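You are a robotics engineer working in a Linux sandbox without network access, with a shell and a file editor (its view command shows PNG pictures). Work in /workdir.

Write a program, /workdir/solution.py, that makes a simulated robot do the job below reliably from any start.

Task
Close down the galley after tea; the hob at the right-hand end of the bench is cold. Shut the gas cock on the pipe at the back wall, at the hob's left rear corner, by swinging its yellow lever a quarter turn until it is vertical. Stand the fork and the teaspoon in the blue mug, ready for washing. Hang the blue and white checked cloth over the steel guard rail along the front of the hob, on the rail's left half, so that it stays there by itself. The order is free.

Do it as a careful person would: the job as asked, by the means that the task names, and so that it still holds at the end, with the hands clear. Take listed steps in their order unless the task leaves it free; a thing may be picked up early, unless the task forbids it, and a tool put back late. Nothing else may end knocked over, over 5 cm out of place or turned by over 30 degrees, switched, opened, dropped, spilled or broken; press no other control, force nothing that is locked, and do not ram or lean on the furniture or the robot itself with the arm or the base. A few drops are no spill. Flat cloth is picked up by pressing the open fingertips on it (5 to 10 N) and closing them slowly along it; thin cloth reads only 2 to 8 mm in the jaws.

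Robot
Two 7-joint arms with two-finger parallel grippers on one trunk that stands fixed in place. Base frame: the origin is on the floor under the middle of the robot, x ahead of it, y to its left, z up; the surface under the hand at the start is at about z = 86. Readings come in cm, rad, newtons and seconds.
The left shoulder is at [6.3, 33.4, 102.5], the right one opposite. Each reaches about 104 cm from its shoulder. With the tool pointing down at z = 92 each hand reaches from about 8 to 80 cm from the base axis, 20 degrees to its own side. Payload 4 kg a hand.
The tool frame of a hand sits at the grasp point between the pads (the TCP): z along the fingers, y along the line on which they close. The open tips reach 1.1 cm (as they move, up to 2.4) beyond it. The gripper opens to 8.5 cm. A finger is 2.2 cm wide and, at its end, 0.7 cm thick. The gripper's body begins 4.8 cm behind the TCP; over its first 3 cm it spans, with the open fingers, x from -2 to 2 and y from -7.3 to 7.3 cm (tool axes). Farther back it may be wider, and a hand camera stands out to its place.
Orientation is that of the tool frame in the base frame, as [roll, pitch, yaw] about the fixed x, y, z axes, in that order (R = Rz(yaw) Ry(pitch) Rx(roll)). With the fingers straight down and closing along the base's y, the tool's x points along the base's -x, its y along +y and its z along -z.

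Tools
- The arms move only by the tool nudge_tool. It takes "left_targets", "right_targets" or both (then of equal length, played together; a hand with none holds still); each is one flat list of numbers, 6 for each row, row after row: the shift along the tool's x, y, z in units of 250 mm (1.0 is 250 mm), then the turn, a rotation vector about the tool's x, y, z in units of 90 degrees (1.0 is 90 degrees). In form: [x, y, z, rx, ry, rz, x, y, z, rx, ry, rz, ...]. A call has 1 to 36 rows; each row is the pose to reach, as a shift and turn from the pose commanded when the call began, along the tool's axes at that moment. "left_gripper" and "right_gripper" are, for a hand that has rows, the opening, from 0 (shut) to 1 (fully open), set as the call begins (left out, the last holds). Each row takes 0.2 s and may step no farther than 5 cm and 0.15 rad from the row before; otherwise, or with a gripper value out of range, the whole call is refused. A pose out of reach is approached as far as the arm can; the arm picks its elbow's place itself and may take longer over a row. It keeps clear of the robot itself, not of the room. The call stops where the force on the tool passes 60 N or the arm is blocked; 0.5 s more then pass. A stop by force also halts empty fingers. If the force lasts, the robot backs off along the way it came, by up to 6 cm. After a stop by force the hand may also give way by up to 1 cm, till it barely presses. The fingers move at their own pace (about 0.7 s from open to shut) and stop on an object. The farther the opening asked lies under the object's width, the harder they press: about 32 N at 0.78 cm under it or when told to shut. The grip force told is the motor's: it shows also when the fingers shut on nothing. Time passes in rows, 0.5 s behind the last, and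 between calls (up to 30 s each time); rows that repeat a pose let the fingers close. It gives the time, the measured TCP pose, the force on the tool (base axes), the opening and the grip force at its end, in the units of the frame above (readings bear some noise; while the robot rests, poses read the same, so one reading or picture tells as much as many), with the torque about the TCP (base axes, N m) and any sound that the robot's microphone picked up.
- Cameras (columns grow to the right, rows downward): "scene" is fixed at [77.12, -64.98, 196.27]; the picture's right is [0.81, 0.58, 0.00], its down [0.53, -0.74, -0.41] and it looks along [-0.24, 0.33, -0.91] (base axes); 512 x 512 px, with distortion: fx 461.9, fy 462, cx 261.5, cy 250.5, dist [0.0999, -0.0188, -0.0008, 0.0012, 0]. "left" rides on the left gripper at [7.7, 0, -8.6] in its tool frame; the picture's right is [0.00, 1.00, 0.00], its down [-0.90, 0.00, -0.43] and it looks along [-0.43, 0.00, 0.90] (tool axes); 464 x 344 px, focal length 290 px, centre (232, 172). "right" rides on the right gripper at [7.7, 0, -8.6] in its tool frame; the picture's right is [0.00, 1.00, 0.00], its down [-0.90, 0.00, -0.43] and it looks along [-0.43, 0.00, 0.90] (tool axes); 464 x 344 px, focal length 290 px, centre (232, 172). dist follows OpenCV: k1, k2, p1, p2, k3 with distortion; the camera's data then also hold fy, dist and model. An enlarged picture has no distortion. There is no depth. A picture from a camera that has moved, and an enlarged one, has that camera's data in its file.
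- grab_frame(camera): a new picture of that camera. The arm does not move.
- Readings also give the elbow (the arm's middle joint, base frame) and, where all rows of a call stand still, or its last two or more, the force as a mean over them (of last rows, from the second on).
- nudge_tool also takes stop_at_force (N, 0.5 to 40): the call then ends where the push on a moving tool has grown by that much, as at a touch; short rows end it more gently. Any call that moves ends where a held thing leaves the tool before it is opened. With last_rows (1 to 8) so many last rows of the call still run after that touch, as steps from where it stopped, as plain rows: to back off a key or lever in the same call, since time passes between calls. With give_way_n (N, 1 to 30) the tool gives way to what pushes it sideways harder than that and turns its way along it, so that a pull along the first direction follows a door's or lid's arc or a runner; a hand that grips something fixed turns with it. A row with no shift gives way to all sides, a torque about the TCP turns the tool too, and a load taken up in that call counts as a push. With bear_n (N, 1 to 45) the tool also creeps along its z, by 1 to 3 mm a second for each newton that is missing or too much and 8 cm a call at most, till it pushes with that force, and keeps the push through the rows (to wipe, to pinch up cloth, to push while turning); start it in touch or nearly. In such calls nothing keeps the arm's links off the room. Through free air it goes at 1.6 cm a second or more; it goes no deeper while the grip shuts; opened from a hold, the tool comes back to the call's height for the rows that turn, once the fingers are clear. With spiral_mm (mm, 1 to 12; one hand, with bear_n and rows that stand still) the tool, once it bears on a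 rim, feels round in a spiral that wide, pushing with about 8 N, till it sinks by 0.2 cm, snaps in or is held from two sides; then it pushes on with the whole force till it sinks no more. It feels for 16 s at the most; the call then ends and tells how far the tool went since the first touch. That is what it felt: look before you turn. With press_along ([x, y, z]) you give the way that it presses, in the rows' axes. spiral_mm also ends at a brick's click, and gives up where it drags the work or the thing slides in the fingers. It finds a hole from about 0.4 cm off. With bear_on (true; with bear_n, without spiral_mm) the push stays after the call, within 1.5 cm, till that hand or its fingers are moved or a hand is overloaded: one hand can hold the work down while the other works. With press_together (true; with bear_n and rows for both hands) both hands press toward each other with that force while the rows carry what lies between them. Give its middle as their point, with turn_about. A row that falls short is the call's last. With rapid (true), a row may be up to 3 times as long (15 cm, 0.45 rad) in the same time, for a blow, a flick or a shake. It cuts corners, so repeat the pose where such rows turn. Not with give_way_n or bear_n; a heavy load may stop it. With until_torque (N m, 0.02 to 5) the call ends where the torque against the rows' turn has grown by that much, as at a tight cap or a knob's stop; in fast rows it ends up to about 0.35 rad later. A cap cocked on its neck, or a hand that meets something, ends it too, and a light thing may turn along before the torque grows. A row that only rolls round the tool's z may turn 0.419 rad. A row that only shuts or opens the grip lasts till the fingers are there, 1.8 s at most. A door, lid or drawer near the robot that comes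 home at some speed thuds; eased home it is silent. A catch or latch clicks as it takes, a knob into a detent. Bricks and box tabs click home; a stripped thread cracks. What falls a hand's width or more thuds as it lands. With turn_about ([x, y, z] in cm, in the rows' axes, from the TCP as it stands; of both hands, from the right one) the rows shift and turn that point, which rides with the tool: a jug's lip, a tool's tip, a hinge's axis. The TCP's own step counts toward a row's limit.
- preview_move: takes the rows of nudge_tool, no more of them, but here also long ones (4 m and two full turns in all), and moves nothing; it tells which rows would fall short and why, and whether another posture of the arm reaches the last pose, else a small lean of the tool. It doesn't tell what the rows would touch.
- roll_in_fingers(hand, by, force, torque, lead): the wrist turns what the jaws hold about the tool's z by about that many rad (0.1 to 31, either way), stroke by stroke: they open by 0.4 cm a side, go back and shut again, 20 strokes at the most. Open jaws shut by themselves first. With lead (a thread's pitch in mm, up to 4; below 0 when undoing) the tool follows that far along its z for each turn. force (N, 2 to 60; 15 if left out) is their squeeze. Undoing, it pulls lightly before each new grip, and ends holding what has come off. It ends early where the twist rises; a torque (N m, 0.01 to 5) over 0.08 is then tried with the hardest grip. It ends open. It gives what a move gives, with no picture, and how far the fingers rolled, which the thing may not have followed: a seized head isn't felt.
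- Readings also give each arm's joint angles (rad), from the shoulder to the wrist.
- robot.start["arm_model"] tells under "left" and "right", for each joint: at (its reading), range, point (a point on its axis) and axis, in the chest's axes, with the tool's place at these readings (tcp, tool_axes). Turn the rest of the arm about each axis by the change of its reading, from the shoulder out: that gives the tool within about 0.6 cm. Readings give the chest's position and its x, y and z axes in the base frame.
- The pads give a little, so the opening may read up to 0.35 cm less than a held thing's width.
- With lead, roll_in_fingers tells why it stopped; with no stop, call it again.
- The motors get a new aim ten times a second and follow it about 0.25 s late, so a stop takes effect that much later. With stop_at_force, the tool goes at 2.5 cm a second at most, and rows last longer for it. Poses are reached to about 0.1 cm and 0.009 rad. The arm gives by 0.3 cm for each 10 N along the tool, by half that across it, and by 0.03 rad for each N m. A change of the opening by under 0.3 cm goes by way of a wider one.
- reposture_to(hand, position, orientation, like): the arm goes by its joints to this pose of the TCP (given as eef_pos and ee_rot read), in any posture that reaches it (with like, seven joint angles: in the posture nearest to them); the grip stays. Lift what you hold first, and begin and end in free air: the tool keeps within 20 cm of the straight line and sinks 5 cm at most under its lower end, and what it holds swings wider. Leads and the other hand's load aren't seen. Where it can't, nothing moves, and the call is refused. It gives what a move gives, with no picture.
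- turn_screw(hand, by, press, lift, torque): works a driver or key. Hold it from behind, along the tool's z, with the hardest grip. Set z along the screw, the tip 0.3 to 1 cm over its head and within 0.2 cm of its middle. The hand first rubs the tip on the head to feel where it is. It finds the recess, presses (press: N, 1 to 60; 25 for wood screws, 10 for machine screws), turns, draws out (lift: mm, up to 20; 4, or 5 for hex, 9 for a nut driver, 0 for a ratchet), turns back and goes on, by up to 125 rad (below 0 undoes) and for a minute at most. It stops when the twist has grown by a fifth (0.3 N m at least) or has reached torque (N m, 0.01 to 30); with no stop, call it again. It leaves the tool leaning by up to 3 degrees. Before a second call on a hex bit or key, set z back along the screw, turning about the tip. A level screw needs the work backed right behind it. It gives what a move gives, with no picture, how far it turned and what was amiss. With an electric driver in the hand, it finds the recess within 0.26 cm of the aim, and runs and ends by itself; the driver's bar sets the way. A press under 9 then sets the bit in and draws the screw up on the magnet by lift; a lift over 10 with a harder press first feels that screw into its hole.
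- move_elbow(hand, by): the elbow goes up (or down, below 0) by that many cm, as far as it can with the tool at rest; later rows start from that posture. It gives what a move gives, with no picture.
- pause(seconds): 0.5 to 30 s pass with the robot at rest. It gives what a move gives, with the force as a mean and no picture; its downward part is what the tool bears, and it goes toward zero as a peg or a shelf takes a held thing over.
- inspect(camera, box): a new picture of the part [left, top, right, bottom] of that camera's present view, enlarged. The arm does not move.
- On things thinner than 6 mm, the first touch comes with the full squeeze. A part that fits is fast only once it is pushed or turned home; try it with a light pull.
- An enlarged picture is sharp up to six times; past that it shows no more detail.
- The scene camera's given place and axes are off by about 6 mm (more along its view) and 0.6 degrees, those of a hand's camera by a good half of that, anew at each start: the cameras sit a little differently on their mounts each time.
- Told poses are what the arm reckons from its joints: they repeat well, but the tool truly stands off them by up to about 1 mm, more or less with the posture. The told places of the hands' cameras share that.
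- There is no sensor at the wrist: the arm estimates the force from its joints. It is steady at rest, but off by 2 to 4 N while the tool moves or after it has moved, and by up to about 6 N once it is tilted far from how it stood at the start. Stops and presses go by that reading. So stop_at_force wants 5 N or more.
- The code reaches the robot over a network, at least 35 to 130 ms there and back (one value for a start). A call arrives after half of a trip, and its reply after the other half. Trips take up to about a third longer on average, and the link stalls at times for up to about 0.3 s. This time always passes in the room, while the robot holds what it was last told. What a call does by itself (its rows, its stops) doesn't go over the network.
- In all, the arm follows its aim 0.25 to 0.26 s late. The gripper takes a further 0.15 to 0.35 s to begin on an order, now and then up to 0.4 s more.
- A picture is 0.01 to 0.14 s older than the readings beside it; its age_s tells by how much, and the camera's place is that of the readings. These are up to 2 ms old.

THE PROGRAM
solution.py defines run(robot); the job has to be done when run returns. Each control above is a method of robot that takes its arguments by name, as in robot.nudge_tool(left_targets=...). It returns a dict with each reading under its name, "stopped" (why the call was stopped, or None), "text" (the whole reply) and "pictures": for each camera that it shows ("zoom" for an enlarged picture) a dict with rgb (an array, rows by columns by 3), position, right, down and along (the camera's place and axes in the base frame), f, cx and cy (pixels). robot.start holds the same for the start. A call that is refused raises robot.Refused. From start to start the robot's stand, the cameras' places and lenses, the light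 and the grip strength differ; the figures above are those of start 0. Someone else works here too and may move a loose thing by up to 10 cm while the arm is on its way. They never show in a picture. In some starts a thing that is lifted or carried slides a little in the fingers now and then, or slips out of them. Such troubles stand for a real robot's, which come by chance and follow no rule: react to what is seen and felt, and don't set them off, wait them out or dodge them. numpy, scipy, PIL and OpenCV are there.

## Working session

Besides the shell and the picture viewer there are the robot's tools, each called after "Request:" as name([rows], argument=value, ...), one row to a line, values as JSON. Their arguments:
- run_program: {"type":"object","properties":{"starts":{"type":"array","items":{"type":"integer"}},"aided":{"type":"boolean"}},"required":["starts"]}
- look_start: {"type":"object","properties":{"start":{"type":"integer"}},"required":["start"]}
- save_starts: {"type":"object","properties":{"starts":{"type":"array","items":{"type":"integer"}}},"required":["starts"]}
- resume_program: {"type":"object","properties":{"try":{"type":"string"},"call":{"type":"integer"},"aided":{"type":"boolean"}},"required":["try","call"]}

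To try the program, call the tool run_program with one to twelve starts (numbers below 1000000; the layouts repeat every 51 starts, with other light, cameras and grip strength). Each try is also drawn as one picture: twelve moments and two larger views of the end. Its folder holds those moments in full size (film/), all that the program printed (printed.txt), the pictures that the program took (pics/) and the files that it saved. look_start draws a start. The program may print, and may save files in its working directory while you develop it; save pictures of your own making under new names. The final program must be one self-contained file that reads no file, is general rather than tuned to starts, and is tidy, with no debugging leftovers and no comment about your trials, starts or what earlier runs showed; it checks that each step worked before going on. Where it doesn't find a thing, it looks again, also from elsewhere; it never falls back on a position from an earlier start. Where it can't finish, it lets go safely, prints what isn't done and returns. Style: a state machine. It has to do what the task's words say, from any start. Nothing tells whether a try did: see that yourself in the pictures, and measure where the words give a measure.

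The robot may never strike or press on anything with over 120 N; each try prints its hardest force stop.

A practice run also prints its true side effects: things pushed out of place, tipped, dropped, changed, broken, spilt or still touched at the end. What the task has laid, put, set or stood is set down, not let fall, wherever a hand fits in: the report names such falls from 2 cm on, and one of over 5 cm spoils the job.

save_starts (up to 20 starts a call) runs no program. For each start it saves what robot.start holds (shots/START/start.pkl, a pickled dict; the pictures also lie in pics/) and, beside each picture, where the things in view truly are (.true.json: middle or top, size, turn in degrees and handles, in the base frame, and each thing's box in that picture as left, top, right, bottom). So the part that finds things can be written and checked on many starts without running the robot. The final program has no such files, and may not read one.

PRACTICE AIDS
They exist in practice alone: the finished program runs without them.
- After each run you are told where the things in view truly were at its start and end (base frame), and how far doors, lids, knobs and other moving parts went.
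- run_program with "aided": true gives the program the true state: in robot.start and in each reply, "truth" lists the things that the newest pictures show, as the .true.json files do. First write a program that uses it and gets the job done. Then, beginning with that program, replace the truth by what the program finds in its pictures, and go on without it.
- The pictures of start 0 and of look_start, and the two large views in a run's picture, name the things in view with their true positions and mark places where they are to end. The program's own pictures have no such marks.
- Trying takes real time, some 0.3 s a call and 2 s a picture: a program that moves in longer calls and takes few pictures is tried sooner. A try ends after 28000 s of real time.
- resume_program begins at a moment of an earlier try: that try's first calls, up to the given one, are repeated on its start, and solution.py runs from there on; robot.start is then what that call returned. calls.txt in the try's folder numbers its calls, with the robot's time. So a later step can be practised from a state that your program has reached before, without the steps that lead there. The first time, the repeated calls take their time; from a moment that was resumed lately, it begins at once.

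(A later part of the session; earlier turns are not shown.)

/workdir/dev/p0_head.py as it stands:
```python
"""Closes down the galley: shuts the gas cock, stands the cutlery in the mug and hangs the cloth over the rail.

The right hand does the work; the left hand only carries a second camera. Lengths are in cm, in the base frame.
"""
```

Request:
run_program(starts=[0,12,1,5], aided=true)

```text
start 0: the program ran to its end; ended at 44 s after 14 calls; force stops 1, the hardest at 87 N; side effects: none; picture: runs/013_start0/film.png
truly, at the start (base frame, cm): gas cock middle [94.4, -44.7, 105.0], turned to 90.0 degrees (shut 0.0, open 90.0); fork middle [63.0, -20.0, 87.1], turned -90.0 degrees; mug blue top [84.0, -24.0, 86.4], turned -90.0 degrees; teaspoon middle [31.0, -45.0, 86.7], turned -90.0 degrees; dish cloth middle [40.0, -17.9, 86.2], its own corners [[28.4, -5.9, 86.3], [28.2, -29.6, 86.1], [51.9, -29.3, 86.1], [51.9, -7.0, 86.1]], 97% lying open; cereal bowl middle [62.0, 3.5, 89.4], turned -90.0 degrees; kitchen scale tare button middle [54.4, 21.5, 87.9], slid to -0.0 (shut 0.0, open 0.2)
truly, at the end (base frame, cm): gas cock middle [94.4, -44.7, 105.0], turned to 90.0 degrees (shut 0.0, open 90.0); fork middle [63.0, -20.0, 87.1], turned -90.0 degrees; mug blue top [84.0, -24.0, 86.4], turned -90.0 degrees; teaspoon middle [35.0, -39.7, 86.7], turned -93.0 degrees; dish cloth middle [40.0, -17.9, 86.2], its own corners [[28.4, -5.9, 86.3], [28.2, -29.6, 86.1], [51.9, -29.3, 86.1], [51.9, -7.0, 86.1]], 97% lying open; measuring jug middle [43.0, 38.5, 93.2], turned -90.0 degrees; kitchen scale tare button middle [54.4, 21.5, 87.9], slid to -0.0 (shut 0.0, open 0.2); kitchen scale middle [63.0, 27.0, 86.9], turned -90.0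 degrees; milk pan middle [52.5, -73.2, 95.7], turned -180.0 degrees; cereal bowl middle [62.0, 3.5, 89.4], turned -90.0 degrees; lid middle [40.0, 63.0, 91.9], turned -90.0 degrees
truly, parts that move: gas cock turns from 0 (shut) to 90 (open) degrees: 90 at the start, 90 to 90 on the way, 90 at the end; kitchen scale tare button slides from 0 (shut) to 2 (open) mm: -0 at the start, -0 to -0 on the way, -0 at the end

start 12: the program ran to its end; ended at 302 s after 187 calls; force stops 0; side effects: none; picture: runs/013_start12/film.png
truly, at the start (base frame, cm): gas cock middle [94.4, -44.8, 105.0], turned to 90.0 degrees (shut 0.0, open 90.0); fork middle [63.0, -20.0, 87.1], turned -90.0 degrees; mug blue top [84.0, -24.0, 86.4], turned -90.0 degrees; teaspoon middle [31.0, -45.0, 86.7], turned -90.0 degrees; dish cloth middle [40.0, -17.9, 86.2], its own corners [[28.4, -5.9, 86.3], [28.2, -29.6, 86.1], [51.9, -29.3, 86.1], [51.9, -7.0, 86.1]], 97% lying open; cereal bowl middle [62.0, 3.5, 89.4], turned -90.0 degrees
truly, at the end (base frame, cm): gas cock middle [94.4, -44.8, 105.0], turned to 90.0 degrees (shut 0.0, open 90.0); fork middle [63.0, -20.0, 87.1], turned -90.0 degrees; mug blue top [84.0, -24.0, 86.4], turned -90.0 degrees; teaspoon middle [30.7, -46.9, 86.7], turned -89.0 degrees; dish cloth middle [40.0, -17.9, 86.2], its own corners [[28.4, -5.9, 86.3], [28.2, -29.6, 86.1], [51.9, -29.3, 86.1], [51.9, -7.0, 86.1]], 97% lying open; measuring jug middle [43.0, 38.5, 93.2], turned -90.0 degrees; kitchen scale tare button middle [54.4, 21.5, 87.9], slid to -0.0 (shut 0.0, open 0.2); kitchen scale middle [63.0, 27.0, 86.9], turned -90.0 degrees; milk pan middle [52.5, -73.2, 95.7], turned 180.0 degrees; cereal bowl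 middle [62.0, 3.5, 89.4], turned -90.0 degrees; lid middle [40.0, 63.0, 91.9], turned -90.0 degrees
truly, parts that move: gas cock turns from 0 (shut) to 90 (open) degrees: 90 at the start, 90 to 90 on the way, 90 at the end; kitchen scale tare button slides from 0 (shut) to 2 (open) mm: -0 at the start, -0 to -0 on the way, -0 at the end

start 1: the program ran to its end; ended at 44 s after 14 calls; force stops 1, the hardest at 68 N; side effects: none; picture: runs/013_start1/film.png
truly, at the start (base frame, cm): gas cock middle [94.4, -34.8, 105.0], turned to 90.0 degrees (shut 0.0, open 90.0); fork middle [63.0, -10.0, 87.1], turned -90.0 degrees; mug blue top [84.0, -14.0, 86.4], turned -90.0 degrees; teaspoon middle [31.0, -35.0, 86.7], turned -90.0 degrees; dish cloth middle [40.0, -7.9, 86.2], its own corners [[28.4, 4.1, 86.3], [28.2, -19.6, 86.1], [51.9, -19.3, 86.1], [51.9, 3.0, 86.1]], 97% lying open; cereal bowl middle [62.0, 13.5, 89.4], turned -90.0 degrees; kitchen scale tare button middle [54.4, 31.5, 87.9], slid to -0.0 (shut 0.0, open 0.2)
truly, at the end (base frame, cm): gas cock middle [94.4, -34.8, 105.0], turned to 90.0 degrees (shut 0.0, open 90.0); fork middle [63.0, -10.0, 87.1], turned -90.0 degrees; mug blue top [84.0, -14.0, 86.4], turned -90.0 degrees; teaspoon middle [34.2, -42.0, 86.7], turned -87.0 degrees; dish cloth middle [40.0, -7.9, 86.2], its own corners [[28.4, 4.1, 86.3], [28.2, -19.6, 86.1], [51.9, -19.3, 86.1], [51.9, 3.0, 86.1]], 97% lying open; kitchen scale tare button middle [54.4, 31.5, 87.9], slid to -0.0 (shut 0.0, open 0.2); measuring jug middle [43.0, 48.5, 93.2], turned -90.0 degrees; milk pan middle [52.5, -63.2, 95.7], turned 180.0 degrees; cereal bowl middle [62.0, 13.5, 89.4], turned -90.0 degrees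; kitchen scale middle [63.0, 37.0, 86.9], turned -90.0 degrees
truly, parts that move: gas cock turns from 0 (shut) to 90 (open) degrees: 90 at the start, 90 to 90 on the way, 90 at the end; kitchen scale tare button slides from 0 (shut) to 2 (open) mm: -0 at the start, -0 to -0 on the way, -0 at the end

start 5: the program ran to its end; ended at 302 s after 194 calls; force stops 0; side effects: none; picture: runs/013_start5/film.png
truly, at the start (base frame, cm): gas cock middle [94.4, -39.7, 105.0], turned to 90.0 degrees (shut 0.0, open 90.0); fork middle [63.0, -15.0, 87.1], turned -90.0 degrees; mug blue top [84.0, -19.0, 86.4], turned -90.0 degrees; teaspoon middle [31.0, -40.0, 86.7], turned -90.0 degrees; dish cloth middle [40.0, -12.9, 86.2], its own corners [[28.4, -0.9, 86.3], [28.2, -24.6, 86.1], [51.9, -24.3, 86.1], [51.9, -2.0, 86.1]], 97% lying open; cereal bowl middle [62.0, 8.5, 89.4], turned -90.0 degrees; kitchen scale tare button middle [54.4, 26.5, 87.9], slid to -0.0 (shut 0.0, open 0.2)
truly, at the end (base frame, cm): gas cock middle [94.4, -39.7, 105.0], turned to 90.0 degrees (shut 0.0, open 90.0); fork middle [63.0, -15.0, 87.1], turned -90.0 degrees; teaspoon middle [30.6, -42.1, 86.7], turned -90.0 degrees; dish cloth middle [40.0, -12.9, 86.2], its own corners [[28.4, -0.9, 86.3], [28.2, -24.6, 86.1], [51.9, -24.3, 86.1], [51.9, -2.0, 86.1]], 97% lying open; measuring jug middle [43.0, 43.5, 93.2], turned -90.0 degrees; kitchen scale tare button middle [54.4, 26.5, 87.9], slid to -0.0 (shut 0.0, open 0.2); kitchen scale middle [63.0, 32.0, 86.9], turned -90.0 degrees; cereal bowl middle [62.0, 8.5, 89.4], turned -90.0 degrees; milk pan middle [52.5, -68.2, 95.7], turned -180.0 degrees
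truly, parts that move: gas cock turns from 0 (shut) to 90 (open) degrees: 90 at the start, 90 to 90 on the way, 90 at the end; kitchen scale tare button slides from 0 (shut) to 2 (open) mm: -0 at the start, -0 to -0 on the way, -0 at the end
```

```bash
cd /workdir; ls dev runs; cat dev/build.sh; wc -l dev/p*.py
```

```text
dev:
build.sh
data.py
exp1.py
exp2.py
exp3.py
exp4.py
exp5.py
exp6.py
geo.py
hook.py
lib0.py
m.png
m2.png
mont.py
new_cut.py
old_cut.py
p0_head.py
p1_vision.py
p2_arm.py
p3_job.py
r1.py
resume_base.py
s1.png
s2.png
sheet.py
t_close.py
t_col.py
t_cut.py
t_dbg.py
t_held.py
t_ik.py
t_lev.py
t_mug.py
t_rail.py
t_sheet.py
t_ut.py
tab.py
v.py

runs:
002_start1
004_start0
005_start0
006_start0
007_start0
008_start0
009_start0
010_start1
010_start12
010_start15
010_start2
010_start3
010_start5
010_start7
010_start9
011_start0
012_start0
013_start0
013_start1
013_start12
013_start5
#!/bin/bash
# build.sh [extra files...] : clean program without args
cd /workdir/dev; cat p0_head.py p1_vision.py p2_arm.py p3_job.py "$@" > ../solution.py; python3 -m py_compile ../solution.py && wc -l ../solution.py; rm -rf ../__pycache__
    4 dev/p0_head.py
  587 dev/p1_vision.py
  156 dev/p2_arm.py
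  474 dev/p3_job.py
 1221 total
```

```bash
cd /workdir; cat dev/p0_head.py dev/p2_arm.py
```

```text
"""Closes down the galley: shuts the gas cock, stands the cutlery in the mug and hangs the cloth over the rail.

The right hand does the work; the left hand only carries a second camera. Lengths are in cm, in the base frame.
"""


# ---------------------------------------------------------------- arms

class Hindered(Exception):
    """The arm did not get where it was sent."""


class Slipped(Exception):
    """What the hand held has left it."""


def aim(azimuth, lift=0.0, roll=0.0):
    """Tool axes with the fingers raised by lift from straight down toward the azimuth, the camera on the upper side."""
    ahead, angle = level(azimuth), math.radians(lift)
    x, z = ahead * math.cos(angle) + UP * math.sin(angle), ahead * math.sin(angle) - UP * math.cos(angle)
    return np.column_stack([x, np.cross(z, x), z]) @ Rotation.from_euler("x", roll, degrees=True).as_matrix()


def camera_pose(place, target):
    """The tool pose that puts a hand's camera at the place, looking at the target."""
    along = unit(target - place)
    right = unit(np.cross(along, UP))
    axes = Rotation.from_matrix(np.column_stack([right, np.cross(along, right), along]) @ CAMERA_AXES).as_matrix()
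    return place - axes @ CAMERA_PLACE, axes


def turn_between(first, second):
    return Rotation.from_matrix(first.T @ second).as_rotvec()


def gripper_outline(opening):
    """Points along the outer links of both fingers, in tool axes."""
    gap = opening / 2
    knees = np.array([(gap, 2.3), (gap + 2.6, -2.75), (5.66 + 0.22 * gap, -7.1), (4.0, -11.0)])
    profile = np.vstack([np.linspace(first, second, 10) for first, second in zip(knees, knees[1:])])
    return np.array([(x, side * y, z) for y, z in profile for side in (-1, 1) for x in (-1, 1)])


class Kinematics:
    """The arm's model, used to ask for postures with the elbow up and the wrist far from its limits."""

    def __init__(self, start, side):
        model, chest, origin = start["arm_model"][side], np.array(start["chest axes"]).T, np.array(start["chest position"])
        self.zero, self.limits = np.array(model["at"]), np.array(model["range"])
        self.points = np.array(model["point"]) @ chest.T + origin
        self.axes = np.array([unit(chest @ axis) for axis in model["axis"]])
        self.tcp, self.tool = chest @ model["tcp"] + origin, chest @ np.array(model["tool_axes"]).T

    def forward(self, angles):
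        turn, shift, points, axes = np.eye(3), np.zeros(3), [], []
        for point, axis, angle in zip(self.points, self.axes, angles - self.zero):
            points.append(turn @ point + shift)
            axes.append(turn @ axis)
            joint = Rotation.from_rotvec(axis * angle).as_matrix()
            turn, shift = turn @ joint, shift + turn @ (point - joint @ point)
        return turn @ self.tcp + shift, turn @ self.tool, np.array(points), np.array(axes)

    def posture(self, position, rotation, wrist):
        azimuth = math.radians(heading(position - self.points[1])) * self.axes[0][2]
        seed = np.array([azimuth, 0.3, 0.0, 1.3, *wrist])
        angles = seed
        for round_ in range(80):
            tcp, tool, points, axes = self.forward(angles)
            error = np.concatenate([(position - tcp) / 50, Rotation.from_matrix(rotation @ tool.T).as_rotvec()])
            jacobian = np.vstack([np.cross(axes, tcp - points).T / 50, axes.T])
            inverse = jacobian.T @ np.linalg.inv(jacobian @ jacobian.T + 1e-3 * np.eye(6))
            step = inverse @ error
            if round_ < 65:
                step += (np.eye(7) - inverse @ jacobian) @ ((seed - angles) * [0, 0, 0.3, 0, 0.1, 0, 0])
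            angles = np.clip(angles + step * min(1, 0.3 / (np.abs(step).max() + 1e-9)), *(self.limits + [0.03, -0.03]).T)
        return angles


class Arm:
    """Moves one hand by poses in the base frame, and watches over what it holds."""

    def __init__(self, robot, side, wrist):
        self.robot, self.side, self.wrist = robot, side, wrist
        self.kinematics = Kinematics(robot.start, side)
        self.holding = False
        self._read(robot.start)
        self.position, self.rotation = self.measured

    def reaches(self, position, rotation):
        tcp, *_ = self.kinematics.forward(self.kinematics.posture(position, rotation, self.wrist))
        return np.linalg.norm(tcp - position) < 0.2

    def _read(self, reply):
        self.measured = np.array(reply[self.side + "_eef_pos"]), Rotation.from_euler("xyz", reply[self.side + "_ee_rot"]).as_matrix()
        self.opening = reply[self.side + "_opening"]

    def _finish(self, reply, pose, may_touch=False, creeps=False):
        """Takes in a move's reply; tells whether the move ended at a touch."""
        self._read(reply)
        stop = reply["stopped"] or ""
        short = np.linalg.norm(self.measured[0] - pose[0]) > 1.2 or np.linalg.norm(turn_between(self.measured[1], pose[1])) > 0.1
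        self.position, self.rotation = self.measured if stop or short or creeps else pose
        if self.holding and (self.opening < 0.1 or "left the tool" in stop):
            self.holding = False
            raise Slipped("the thing slipped out of the fingers")
        if may_touch and "as much as was asked" in stop:
            return True
        if stop or (short and not creeps):
            raise Hindered(stop or "the pose is out of reach")
        return False

    def _send(self, rows, grip=None, **options):
        numbers = [np.concatenate([self.rotation.T @ (position - self.position) / 25, turn_between(self.rotation, rotation) / (math.pi / 2)])
                   for position, rotation in rows]
        options[self.side + "_targets"] = np.ravel(numbers).tolist()
        if grip is not None:
            options[self.side + "_gripper"] = float(grip)
        return self._finish(self.robot.nudge_tool(**options), rows[-1], "stop_at_force" in options, "bear_n" in options)

    def follow(self, poses, step=4.0, turn=0.12, grip=None, touch=None):
        """Goes through the poses in rows of at most step cm and turn rad; tells whether a push of touch N ended it."""
        rows, last = [], (self.position, self.rotation)
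        for position, rotation in poses:
            shift, spin = position - last[0], turn_between(last[1], rotation)
            count = max(1, math.ceil(np.linalg.norm(shift) / step), math.ceil(np.linalg.norm(spin) / turn))
            rows += [(last[0] + shift * k / count, last[1] @ Rotation.from_rotvec(spin * k / count).as_matrix()) for k in range(1, count + 1)]
            last = (position, rotation)
        batch = min(36, int(2.8 / turn))
        options = {"stop_at_force": touch} if touch else {}
        return any(self._send(rows[first:first + batch], grip, **options) for first in range(0, len(rows), batch))

    def move(self, position, rotation=None, **options):
        return self.follow([(position, self.rotation if rotation is None else rotation)], **options)

    def shift(self, offset, **options):
        return self.move(self.position + offset, **options)

    def grip(self, opening, **options):
        self._send([(self.position, self.rotation)] * 4, opening, **options)

    def release(self, opening):
        self.holding = False
        self.grip(opening)

    def travel(self, position, rotation):
        """Goes to a pose through free air; a large turn is made by the joints, so that the elbow stays up."""
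        if np.linalg.norm(turn_between(self.rotation, rotation)) > 0.65:
            try:
                reply = self.robot.reposture_to(hand=self.side, position=position.tolist(),
                                                orientation=Rotation.from_matrix(rotation).as_euler("xyz").tolist(),
                                                like=self.kinematics.posture(position, rotation, self.wrist).tolist())
            except self.robot.Refused:
                pass
            else:
                self._finish(reply, (position, rotation))
                return
        self.move(position, rotation)

    def look(self):
        return View(self.robot.grab_frame(camera=self.side)["pictures"][self.side], self.opening)
```

```bash
cd /workdir; cat dev/p3_job.py | head -420
```

```text
# ---------------------------------------------------------------- the job

COCK = "shutting the gas cock"
FORK = "standing the fork in the mug"
SPOON = "standing the teaspoon in the mug"
CLOTH = "hanging the cloth over the rail"
LENGTHS = {FORK: (16.7, 23.0), SPOON: (12.0, 16.7)}
TRIES = 8
FINGER = 2.4
FULL_OPENING = 8.5


class Job:
    """A state machine: each state is a method that does one step, checks it and returns the next state."""

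    def __init__(self, robot):
        self.right, self.left = Arm(robot, "right", (0.0, 1.4, 0.0)), Arm(robot, "left", (1.3, -1.0, -1.0))
        self.troubles = (Slipped, Hindered, robot.Refused)
        self.tries = dict.fromkeys((COCK, FORK, SPOON, CLOTH), 0)
        self.done, self.last_seen, self.chore = set(), {}, None
        self.rail = self.mug = self.backdrop = None
        self.lever = self.pivot = self.outward = None
        self.swing = UP
        self.piece = self.stub = self.droop = None
        self.pinch = self.edge = self.hang = None
        self.way_back = []

    def work(self):
        state = self.survey
        while state:
            try:
                state = state()
            except self.troubles as trouble:
                print(f"Trouble while {self.chore or 'looking round'}: {trouble}")
                state = self.recover

    # ------------------------------------------------------------ shared steps

    def facing(self, azimuth, lift):
        """Tool axes as by aim, with the azimuth counted from the way into the hob."""
        return aim(heading(self.rail.inward) + azimuth, lift)

    def clearance(self, position, rotation, opening):
        """The gap between the rail and a gripper that comes straight down to this pose."""
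        outline = position + gripper_outline(opening * FULL_OPENING) @ rotation.T
        return min(self.rail.distance(outline + rise * UP) for rise in (0, 1, 2)) - 1.05

    def bench_views(self):
        """Looks down at the bench from one place after another, first near where the wanted thing was last seen."""
        change = 3 * (self.tries[self.chore] - 1) % 9
        poses = [(self.rail.place(depth + change / 3, left - change, 30), self.facing(0, lift))
                 for depth, left, lift in ((18, 20, 15), (-7, -5, 13), (-5, 20, 15), (24, 18, 40), (-7, -22, 13), (12, 32, 15), (8, 8, 5))]
        if self.chore in self.last_seen:
            poses.sort(key=lambda pose: np.linalg.norm(pose[0] + 22 * pose[1][:, 2] - self.last_seen[self.chore]))
        self.right.grip(1.0)
        for pose in poses:
            self.right.travel(*pose)
            yield self.right.look()

    def touch_bench(self):
        """Lowers the fingertips onto the bench, or onto cloth that lies on it."""
        for _ in range(2):
            self.right.move(at_height(self.right.position, 1.0), step=0.4, touch=7)
            if self.right.position[2] < BENCH + FINGER + 0.9:
                return
        raise Hindered("something is in the way of the fingers")

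    def take_hold(self, widest):
        """Tells whether the shut fingers have something of the expected width between them."""
        self.right.holding = 0.1 < self.right.opening < widest
        self.way_back = [(self.right.position, self.right.rotation)]
        return self.right.holding

    def carry(self, *poses, **options):
        self.way_back = list(poses[::-1]) + self.way_back
        self.right.follow(poses, **options)

    def rest_left(self):
        self.left.travel(*camera_pose(self.rail.place(20, 60, 40), self.rail.place(42, 18, 4)))

    def again(self, state):
        """Repeats a step with the hand full, while tries are left."""
        self.tries[self.chore] += 1
        return state if self.tries[self.chore] < TRIES else self.put_down

    # ------------------------------------------------------------ general states

    def survey(self):
        """Finds the guard rail, from which the rest of the galley is laid out."""
        self.left.travel(np.array([45, 28, BENCH + 32]), aim(0, 20))
        rounds = (((36, -28, 30, 12), (40, -42, 26, 5), (40, -64, 26, 5), (48, -66, 29, -5), (48, -44, 29, -5)),
                  ((38, -16, 34, 10), (38, -40, 34, 10), (38, -66, 36, 10), (46, -68, 38, 0), (46, -28, 36, 0)),
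                  ((54, -14, 36, 5), (54, -40, 38, 5), (52, -66, 38, 5), (32, -64, 36, 8), (32, -34, 36, 8)))
        for places in rounds:
            views = []
            for x, y, height, lift in places:
                self.right.travel(np.array([x, y, BENCH + height]), aim(0, lift))
                views.append(self.right.look())
            self.rail = find_rail(views)
            if self.rail:
                return self.choose
        print("The hob's guard rail was not found.")
        return self.finish

    def choose(self):
        self.backdrop = None
        for chore, state in ((COCK, self.find_cock), (FORK, self.find_piece), (SPOON, self.find_piece), (CLOTH, self.find_cloth)):
            if chore not in self.done and self.tries[chore] < TRIES:
                self.chore = chore
                self.tries[chore] += 1
                return state
        return self.finish

    def not_found(self):
        """A search from all places in vain uses up several tries."""
        self.tries[self.chore] += 3
        return self.choose

    def recover(self):
        """Backs the hand off to free air after a trouble."""
        if self.right.holding:
            return self.put_down
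        with suppress(*self.troubles):
            self.right.shift(-5 * self.right.rotation[:, 2], step=1.5)
        with suppress(*self.troubles):
            self.right.move(at_height(self.right.position, max(self.right.position[2] - BENCH, 24)), step=3)
        if self.rail is None:
            self.tries[COCK] += 3
            return self.survey if self.tries[COCK] < TRIES else self.finish
        return self.check_piece if self.backdrop else self.choose

    def put_down(self):
        """Sets what the hand holds back where it was taken from."""
        self.backdrop = None
        with suppress(*self.troubles):
            self.right.follow(self.way_back[:-1], step=3)
        with suppress(*self.troubles):
            self.right.move(at_height(self.right.position, FINGER), step=0.5, touch=7)
        with suppress(*self.troubles):
            self.right.release(0.4)
        return self.recover

    def finish(self):
        with suppress(*self.troubles):
            self.right.move(at_height(self.right.position, max(self.right.position[2] - BENCH, 32)))
        for chore in self.tries:
            print(("Done: " if chore in self.done else "Not done: ") + chore)

    # ------------------------------------------------------------ gas cock

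    def find_cock(self):
        """Looks for the lever on the wall behind the hob's left side."""
        views = []
        for place in ((28, 7, 28), (28, -3, 28), (24, 14, 24), (22, 2, 22), (20, -6, 32), (20, 10, 34)):
            self.right.travel(self.rail.place(*place), self.facing(0, 92))
            views.append(self.right.look())
            lever = find_lever(*views[-2:]) if len(views) > 1 else None
            if lever:
                break
        else:
            return self.not_found
        self.right.grip(0.0)
        self.lever = self.examine_lever(lever.hub if self.pivot is None else self.pivot)
        if self.lever is None or self.lever_is_vertical():
            return self.leave_cock
        if self.pivot is None:
            self.pivot = self.lever.hub + self.lever.along
            self.outward = self.rail.leftward * np.sign(self.lever.along @ self.rail.leftward)
        return self.swing_lever

    def examine_lever(self, pivot):
        views = []
        for back, left, rise in ((16, 5, 1), (14.5, -4, -2)):
            self.right.move(pivot - back * self.rail.inward + left * self.rail.leftward + rise * UP, self.facing(-8, 90))
            views.append(self.right.look())
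        return find_lever(*views)

    def lever_angle(self):
        """Degrees from level, in the plane of the wall."""
        return math.degrees(math.atan2(abs(self.lever.along[2]), abs(self.lever.along @ self.rail.leftward)))

    def lever_is_vertical(self):
        return self.lever_angle() > 86

    def swing_lever(self):
        """Pushes the lever round its pivot with the side of the shut fingers, until its stop is felt."""
        def beside(degrees, gap):
            cos, sin = math.cos(math.radians(degrees)), math.sin(math.radians(degrees))
            along, onward = cos * self.outward + sin * self.swing, cos * self.swing - sin * self.outward
            aside = self.lever.width / 2 + 1.1 * cos + 0.7 * sin + gap
            return self.pivot + (self.lever.length - 2.5) * along - aside * onward - 0.8 * self.rail.inward

        start = self.lever_angle() * np.sign((self.lever.middle - self.pivot) @ self.swing)
        self.right.move(beside(start, 0.9) - 6 * self.rail.inward)
        if self.right.move(beside(start, 0.9), step=0.5, touch=9):
            raise Hindered("the fingers met something on the way to the lever")
        arc = [beside(degrees, 0) for degrees in np.arange(start, 86, 8)] + [beside(90, gap) for gap in np.arange(0.3, -1.3, -0.25)]
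        stopped = self.right.follow([(point, self.right.rotation) for point in arc], step=0.5, touch=9)
        stuck = stopped and np.linalg.norm(self.right.position - beside(start, 0)) < 1.0
        self.right.shift(1.2 * unit(beside(start if stuck else 80, 1) - beside(start if stuck else 80, 0)))
        self.right.shift(-8 * self.rail.inward)
        if stuck and abs(start) < 10:
            self.swing = -self.swing
        self.lever = self.examine_lever(self.pivot)
        return self.leave_cock

    def leave_cock(self):
        if self.lever and self.lever_is_vertical():
            self.done.add(COCK)
        self.right.move(self.rail.place(26, 8, 28))
        return self.choose

    # ------------------------------------------------------------ cutlery

    def staging(self):
        """Where the right hand waits, short of the mug."""
        return self.rail.place(17, 16.5, 18), self.facing(50, 20)

    def watch_mug(self):
        """Looks at the mug from the side with the left hand's camera."""
        place = self.mug.foot - 18 * self.rail.inward + 24 * self.rail.leftward + 38 * UP
        self.left.travel(*camera_pose(place, self.mug.foot + 12 * UP))
        return self.left.look()

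    def locate_mug(self):
        views = []
        for place in ((10, 44, 40), (30, 50, 42), (20, 38, 38), (2, 34, 40), (34, 42, 38)):
            self.left.travel(*camera_pose(self.rail.place(*place), self.rail.place(42, 18, 4)))
            views.append(self.left.look())
            self.mug = find_mug(views[-3:]) if len(views) > 1 else None
            if self.mug:
                self.mug = find_mug(views[-2:] + [self.watch_mug()]) or self.mug
                break
        return self.mug

    def pick_out(self, view):
        """The wanted piece, if the view shows it lying on the bench."""
        shortest, longest = LENGTHS[self.chore]
        mug = view.on_level(view.project(self.mug.rim), BENCH)
        return next((piece for piece in find_cutlery(view, self.rail)
                     if shortest < piece.length < longest and np.linalg.norm(piece.middle - mug) > 7), None)

    def find_piece(self):
        if self.mug is None:
            self.right.travel(*self.staging())
            if not self.locate_mug():
                return self.not_found
        self.rest_left()
        for view in self.bench_views():
            self.piece = self.pick_out(view)
            if self.piece:
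                return self.hover_over_piece
        return self.not_found

    def grasp_pose(self):
        """Across the handle, the camera toward its end, and leaning away from the rail as far as needed."""
        self.stub = float(np.clip(self.piece.length - 10.6, 2.8, 5.0))
        spot = at_height(self.piece.at(self.stub), 0)
        rotations = [aim(heading(-self.piece.along), 0, side * roll) for roll in (0, 4, 8, 12, 17, 23, 30) for side in (-1, 1)]
        poses = [(spot - FINGER * rotation[:, 2], rotation) for rotation in rotations]
        poses.sort(key=lambda pose: -min(self.clearance(*pose, 0.4), 0.8))
        return next((pose for pose in poses if self.right.reaches(*pose)), poses[0])

    def hover_over_piece(self):
        """Looks again from right above, until the piece lies where it was expected."""
        for _ in range(4):
            self.last_seen[self.chore] = self.piece.middle
            self.right.travel(at_height(self.grasp_pose()[0], 22), aim(heading(-self.piece.along)))
            expected, self.piece = self.piece, self.pick_out(self.right.look()) or self.piece
            if np.linalg.norm(self.piece.end - expected.end) < 2 and self.piece.along @ expected.along > 0.99:
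                return self.grasp_piece
        return self.choose

    def grasp_piece(self):
        """Comes down on the handle, watching that it stays put, and shuts the fingers along the bench."""
        position, rotation = self.grasp_pose()
        self.right.move(position + 10 * UP, rotation, grip=0.4)
        if self.right.move(position + 4 * UP, step=1, touch=10):
            raise Hindered("something is in the way of the hand")
        self.piece = retrace_handle(self.right.look(), self.rail, self.piece)
        if self.piece is None:
            return self.recover
        position, rotation = self.grasp_pose()
        self.right.move(position + 3 * UP, rotation)
        self.touch_bench()
        if retrace_handle(self.right.look(), self.rail, self.piece) is None:
            return self.recover
        self.right.grip(0.0)
        if not self.take_hold(widest=1.8):
            self.right.grip(0.4)
            return self.recover
        return self.carry_piece

    def carry_piece(self):
        """Carries the piece low over the bench and round the hob, so that it cannot drop in there."""
        position, rotation = at_height(self.right.position, 6.5), self.right.rotation
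        self.carry((position, rotation), step=1)
        depth, left = self.rail.depth_and_left(self.piece.at(np.array([0, self.piece.length])))
        if depth.max() < 3 and left.min() < 3:
            position = position + (3 - left.min()) * self.rail.leftward + UP
            self.carry((position, rotation), step=3)
        self.carry((at_height(position, 13), rotation), step=2)
        if np.linalg.norm(turn_between(rotation, self.staging()[1])) > 1.6:
            self.carry((at_height(self.staging()[0], 22), rotation), step=3)
            self.right.travel(self.right.position, self.staging()[1])
        self.carry(self.staging(), step=3, turn=0.08)
        self.droop = -6.0
        return self.aim_piece

    def tip_pose(self, back, height):
        """The pose that holds the piece head down and leaning away, its tip that far back from the mug's axis."""
        reach, droop = self.piece.length - self.stub, math.radians(self.droop)
        tip = np.array([-reach * math.cos(droop), 0, 3.4 + reach * math.sin(droop)])
        rotation = self.facing(35, float(np.clip(54 - self.droop, 30, 58)))
        return self.mug.foot - back * unit(rotation[:, 2] * (1, 1, 0)) + height * UP - rotation @ tip, rotation

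    def mug_stays(self, view):
        """Takes the mug's place from the view; tells whether it is seen about where it was."""
        mug = find_mug([view], self.mug)
        if mug is None:
            return False
        way, self.mug = np.linalg.norm(mug.rim - self.mug.rim), mug
        return way < 1.5

    def aim_piece(self):
        """Brings the tip over the mug, and sees from the side how the piece sits in the fingers."""
        self.right.move(*self.staging(), step=3, turn=0.08)
        self.backdrop = self.watch_mug()
        if not self.mug_stays(self.backdrop):
            if find_mug([self.backdrop], self.mug) is None and not self.locate_mug():
                return self.put_down
            return self.again(self.aim_piece)
        above = self.mug.rim[2] - BENCH + 4
        self.right.move(*self.tip_pose(0, above), step=3, turn=0.08)
        view = self.left.look()
        if not self.mug_stays(view):
            return self.again(self.aim_piece)
        position, rotation = self.right.measured
        hold = held_handle(self.backdrop, view, position + 2 * rotation[:, 2], rotation, self.stub, self.piece.length)
        self.droop, self.stub = hold or (self.droop, self.stub)
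        if self.droop < -20 or self.piece.length - self.stub < 9:
            self.right.move(*self.staging(), step=3, turn=0.08)
            return self.put_down
        self.right.move(*self.tip_pose(0, above - 2.5), step=2, turn=0.08)
        return self.stand_piece

    def stand_piece(self):
        """Lowers the head to the floor of the mug and lets the handle down onto the rim."""
        mug = find_mug([self.left.look()], self.mug)
        if mug and np.linalg.norm(mug.rim - self.mug.rim) > 1.5:
            self.right.shift(3 * UP)
            return self.again(self.aim_piece)
        if self.right.move(*self.tip_pose(1.0, 3.0), step=0.8, touch=9):
            self.right.move(*self.tip_pose(0, self.mug.rim[2] - BENCH + 4), step=2)
            return self.again(self.aim_piece)
        self.right.move(*self.tip_pose(2.0, 0.6 if self.done & set(LENGTHS) else 0.0), step=0.3, touch=7)
        self.right.release(0.3)
        self.right.shift(-6 * self.right.rotation[:, 2], step=1.5)
        self.right.shift(6 * UP)
        return self.check_piece

    def check_piece(self):
        """The piece stands if a new handle leans on the rim and the piece is not on the bench beside the mug."""
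        backdrop, self.backdrop = self.backdrop, None
        self.right.move(*self.staging())
        standing = self.mug is not None and new_handle(backdrop, self.left.look(), self.mug) > 0.09
        if standing:
            self.last_seen[self.chore] = self.mug.foot
            self.rest_left()
            if self.pick_out(next(self.bench_views())) is None:
                self.done.add(self.chore)
        return self.choose

    # ------------------------------------------------------------ cloth

    def find_cloth(self):
        self.rest_left()
        if CLOTH not in self.last_seen:
            self.last_seen[CLOTH] = self.rail.place(0, 20, 0)
        dots = next((dots for dots in (find_checks(view, 0.4) for view in self.bench_views()) if len(dots) >= 6), None)
        if dots is None:
            return self.not_found
        for _ in range(3):
            self.last_seen[CLOTH] = middle = dots.mean(0)
            self.right.travel(at_height(middle + self.rail.inward, 25), self.facing(0, 8))
            dots = find_checks(self.right.look(), 0.4)
            if len(dots) < 6:
                break
            if np.linalg.norm(dots.mean(0) - middle) < 2.5:
                return self.choose_pinch(dots)
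        return self.choose

    def choose_pinch(self, dots):
        """Picks the middle of an edge, by preference the far one, where the hand has room."""
        centre, size, degrees = cv2.minAreaRect(dots[:, :2].astype(np.float32))
        options = []
        for quarter in range(4):
            edge = level(degrees + 90 * quarter)
            spot = at_height(centre, 0) + size[quarter % 2] / 2 * edge
            nearest = dots[np.argmin(np.linalg.norm(dots - spot, axis=1))]
            spot = (spot if np.linalg.norm(nearest - spot) < 2.5 else nearest) - edge
            for azimuth in (heading(edge if edge @ self.rail.inward > 0 else -edge), heading(self.rail.inward)):
                pose = at_height(spot, FINGER), aim(azimuth)
                if self.clearance(*pose, 0.7) > 0.5 and not self.rail.encloses(spot) and self.right.reaches(*pose):
                    options.append((edge @ self.rail.inward, pose, edge))
        if not options:
            return self.not_found
        _, self.pinch, self.edge = max(options, key=lambda option: option[0])
        return self.pinch_cloth

    def pinch_cloth(self):
        position, rotation = self.pinch
        self.right.travel(position + 12 * UP, rotation)
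        self.right.grip(0.7)
        if self.right.move(position + 5 * UP, step=1, touch=10):
            raise Hindered("something is in the way of the hand")
        offsets = (find_checks(self.right.look(), 0.4) - position) * (1, 1, 0)
        if not len(offsets) or np.linalg.norm(offsets, axis=1).min() > 3 or (offsets @ self.edge).max() > 3.5:
```

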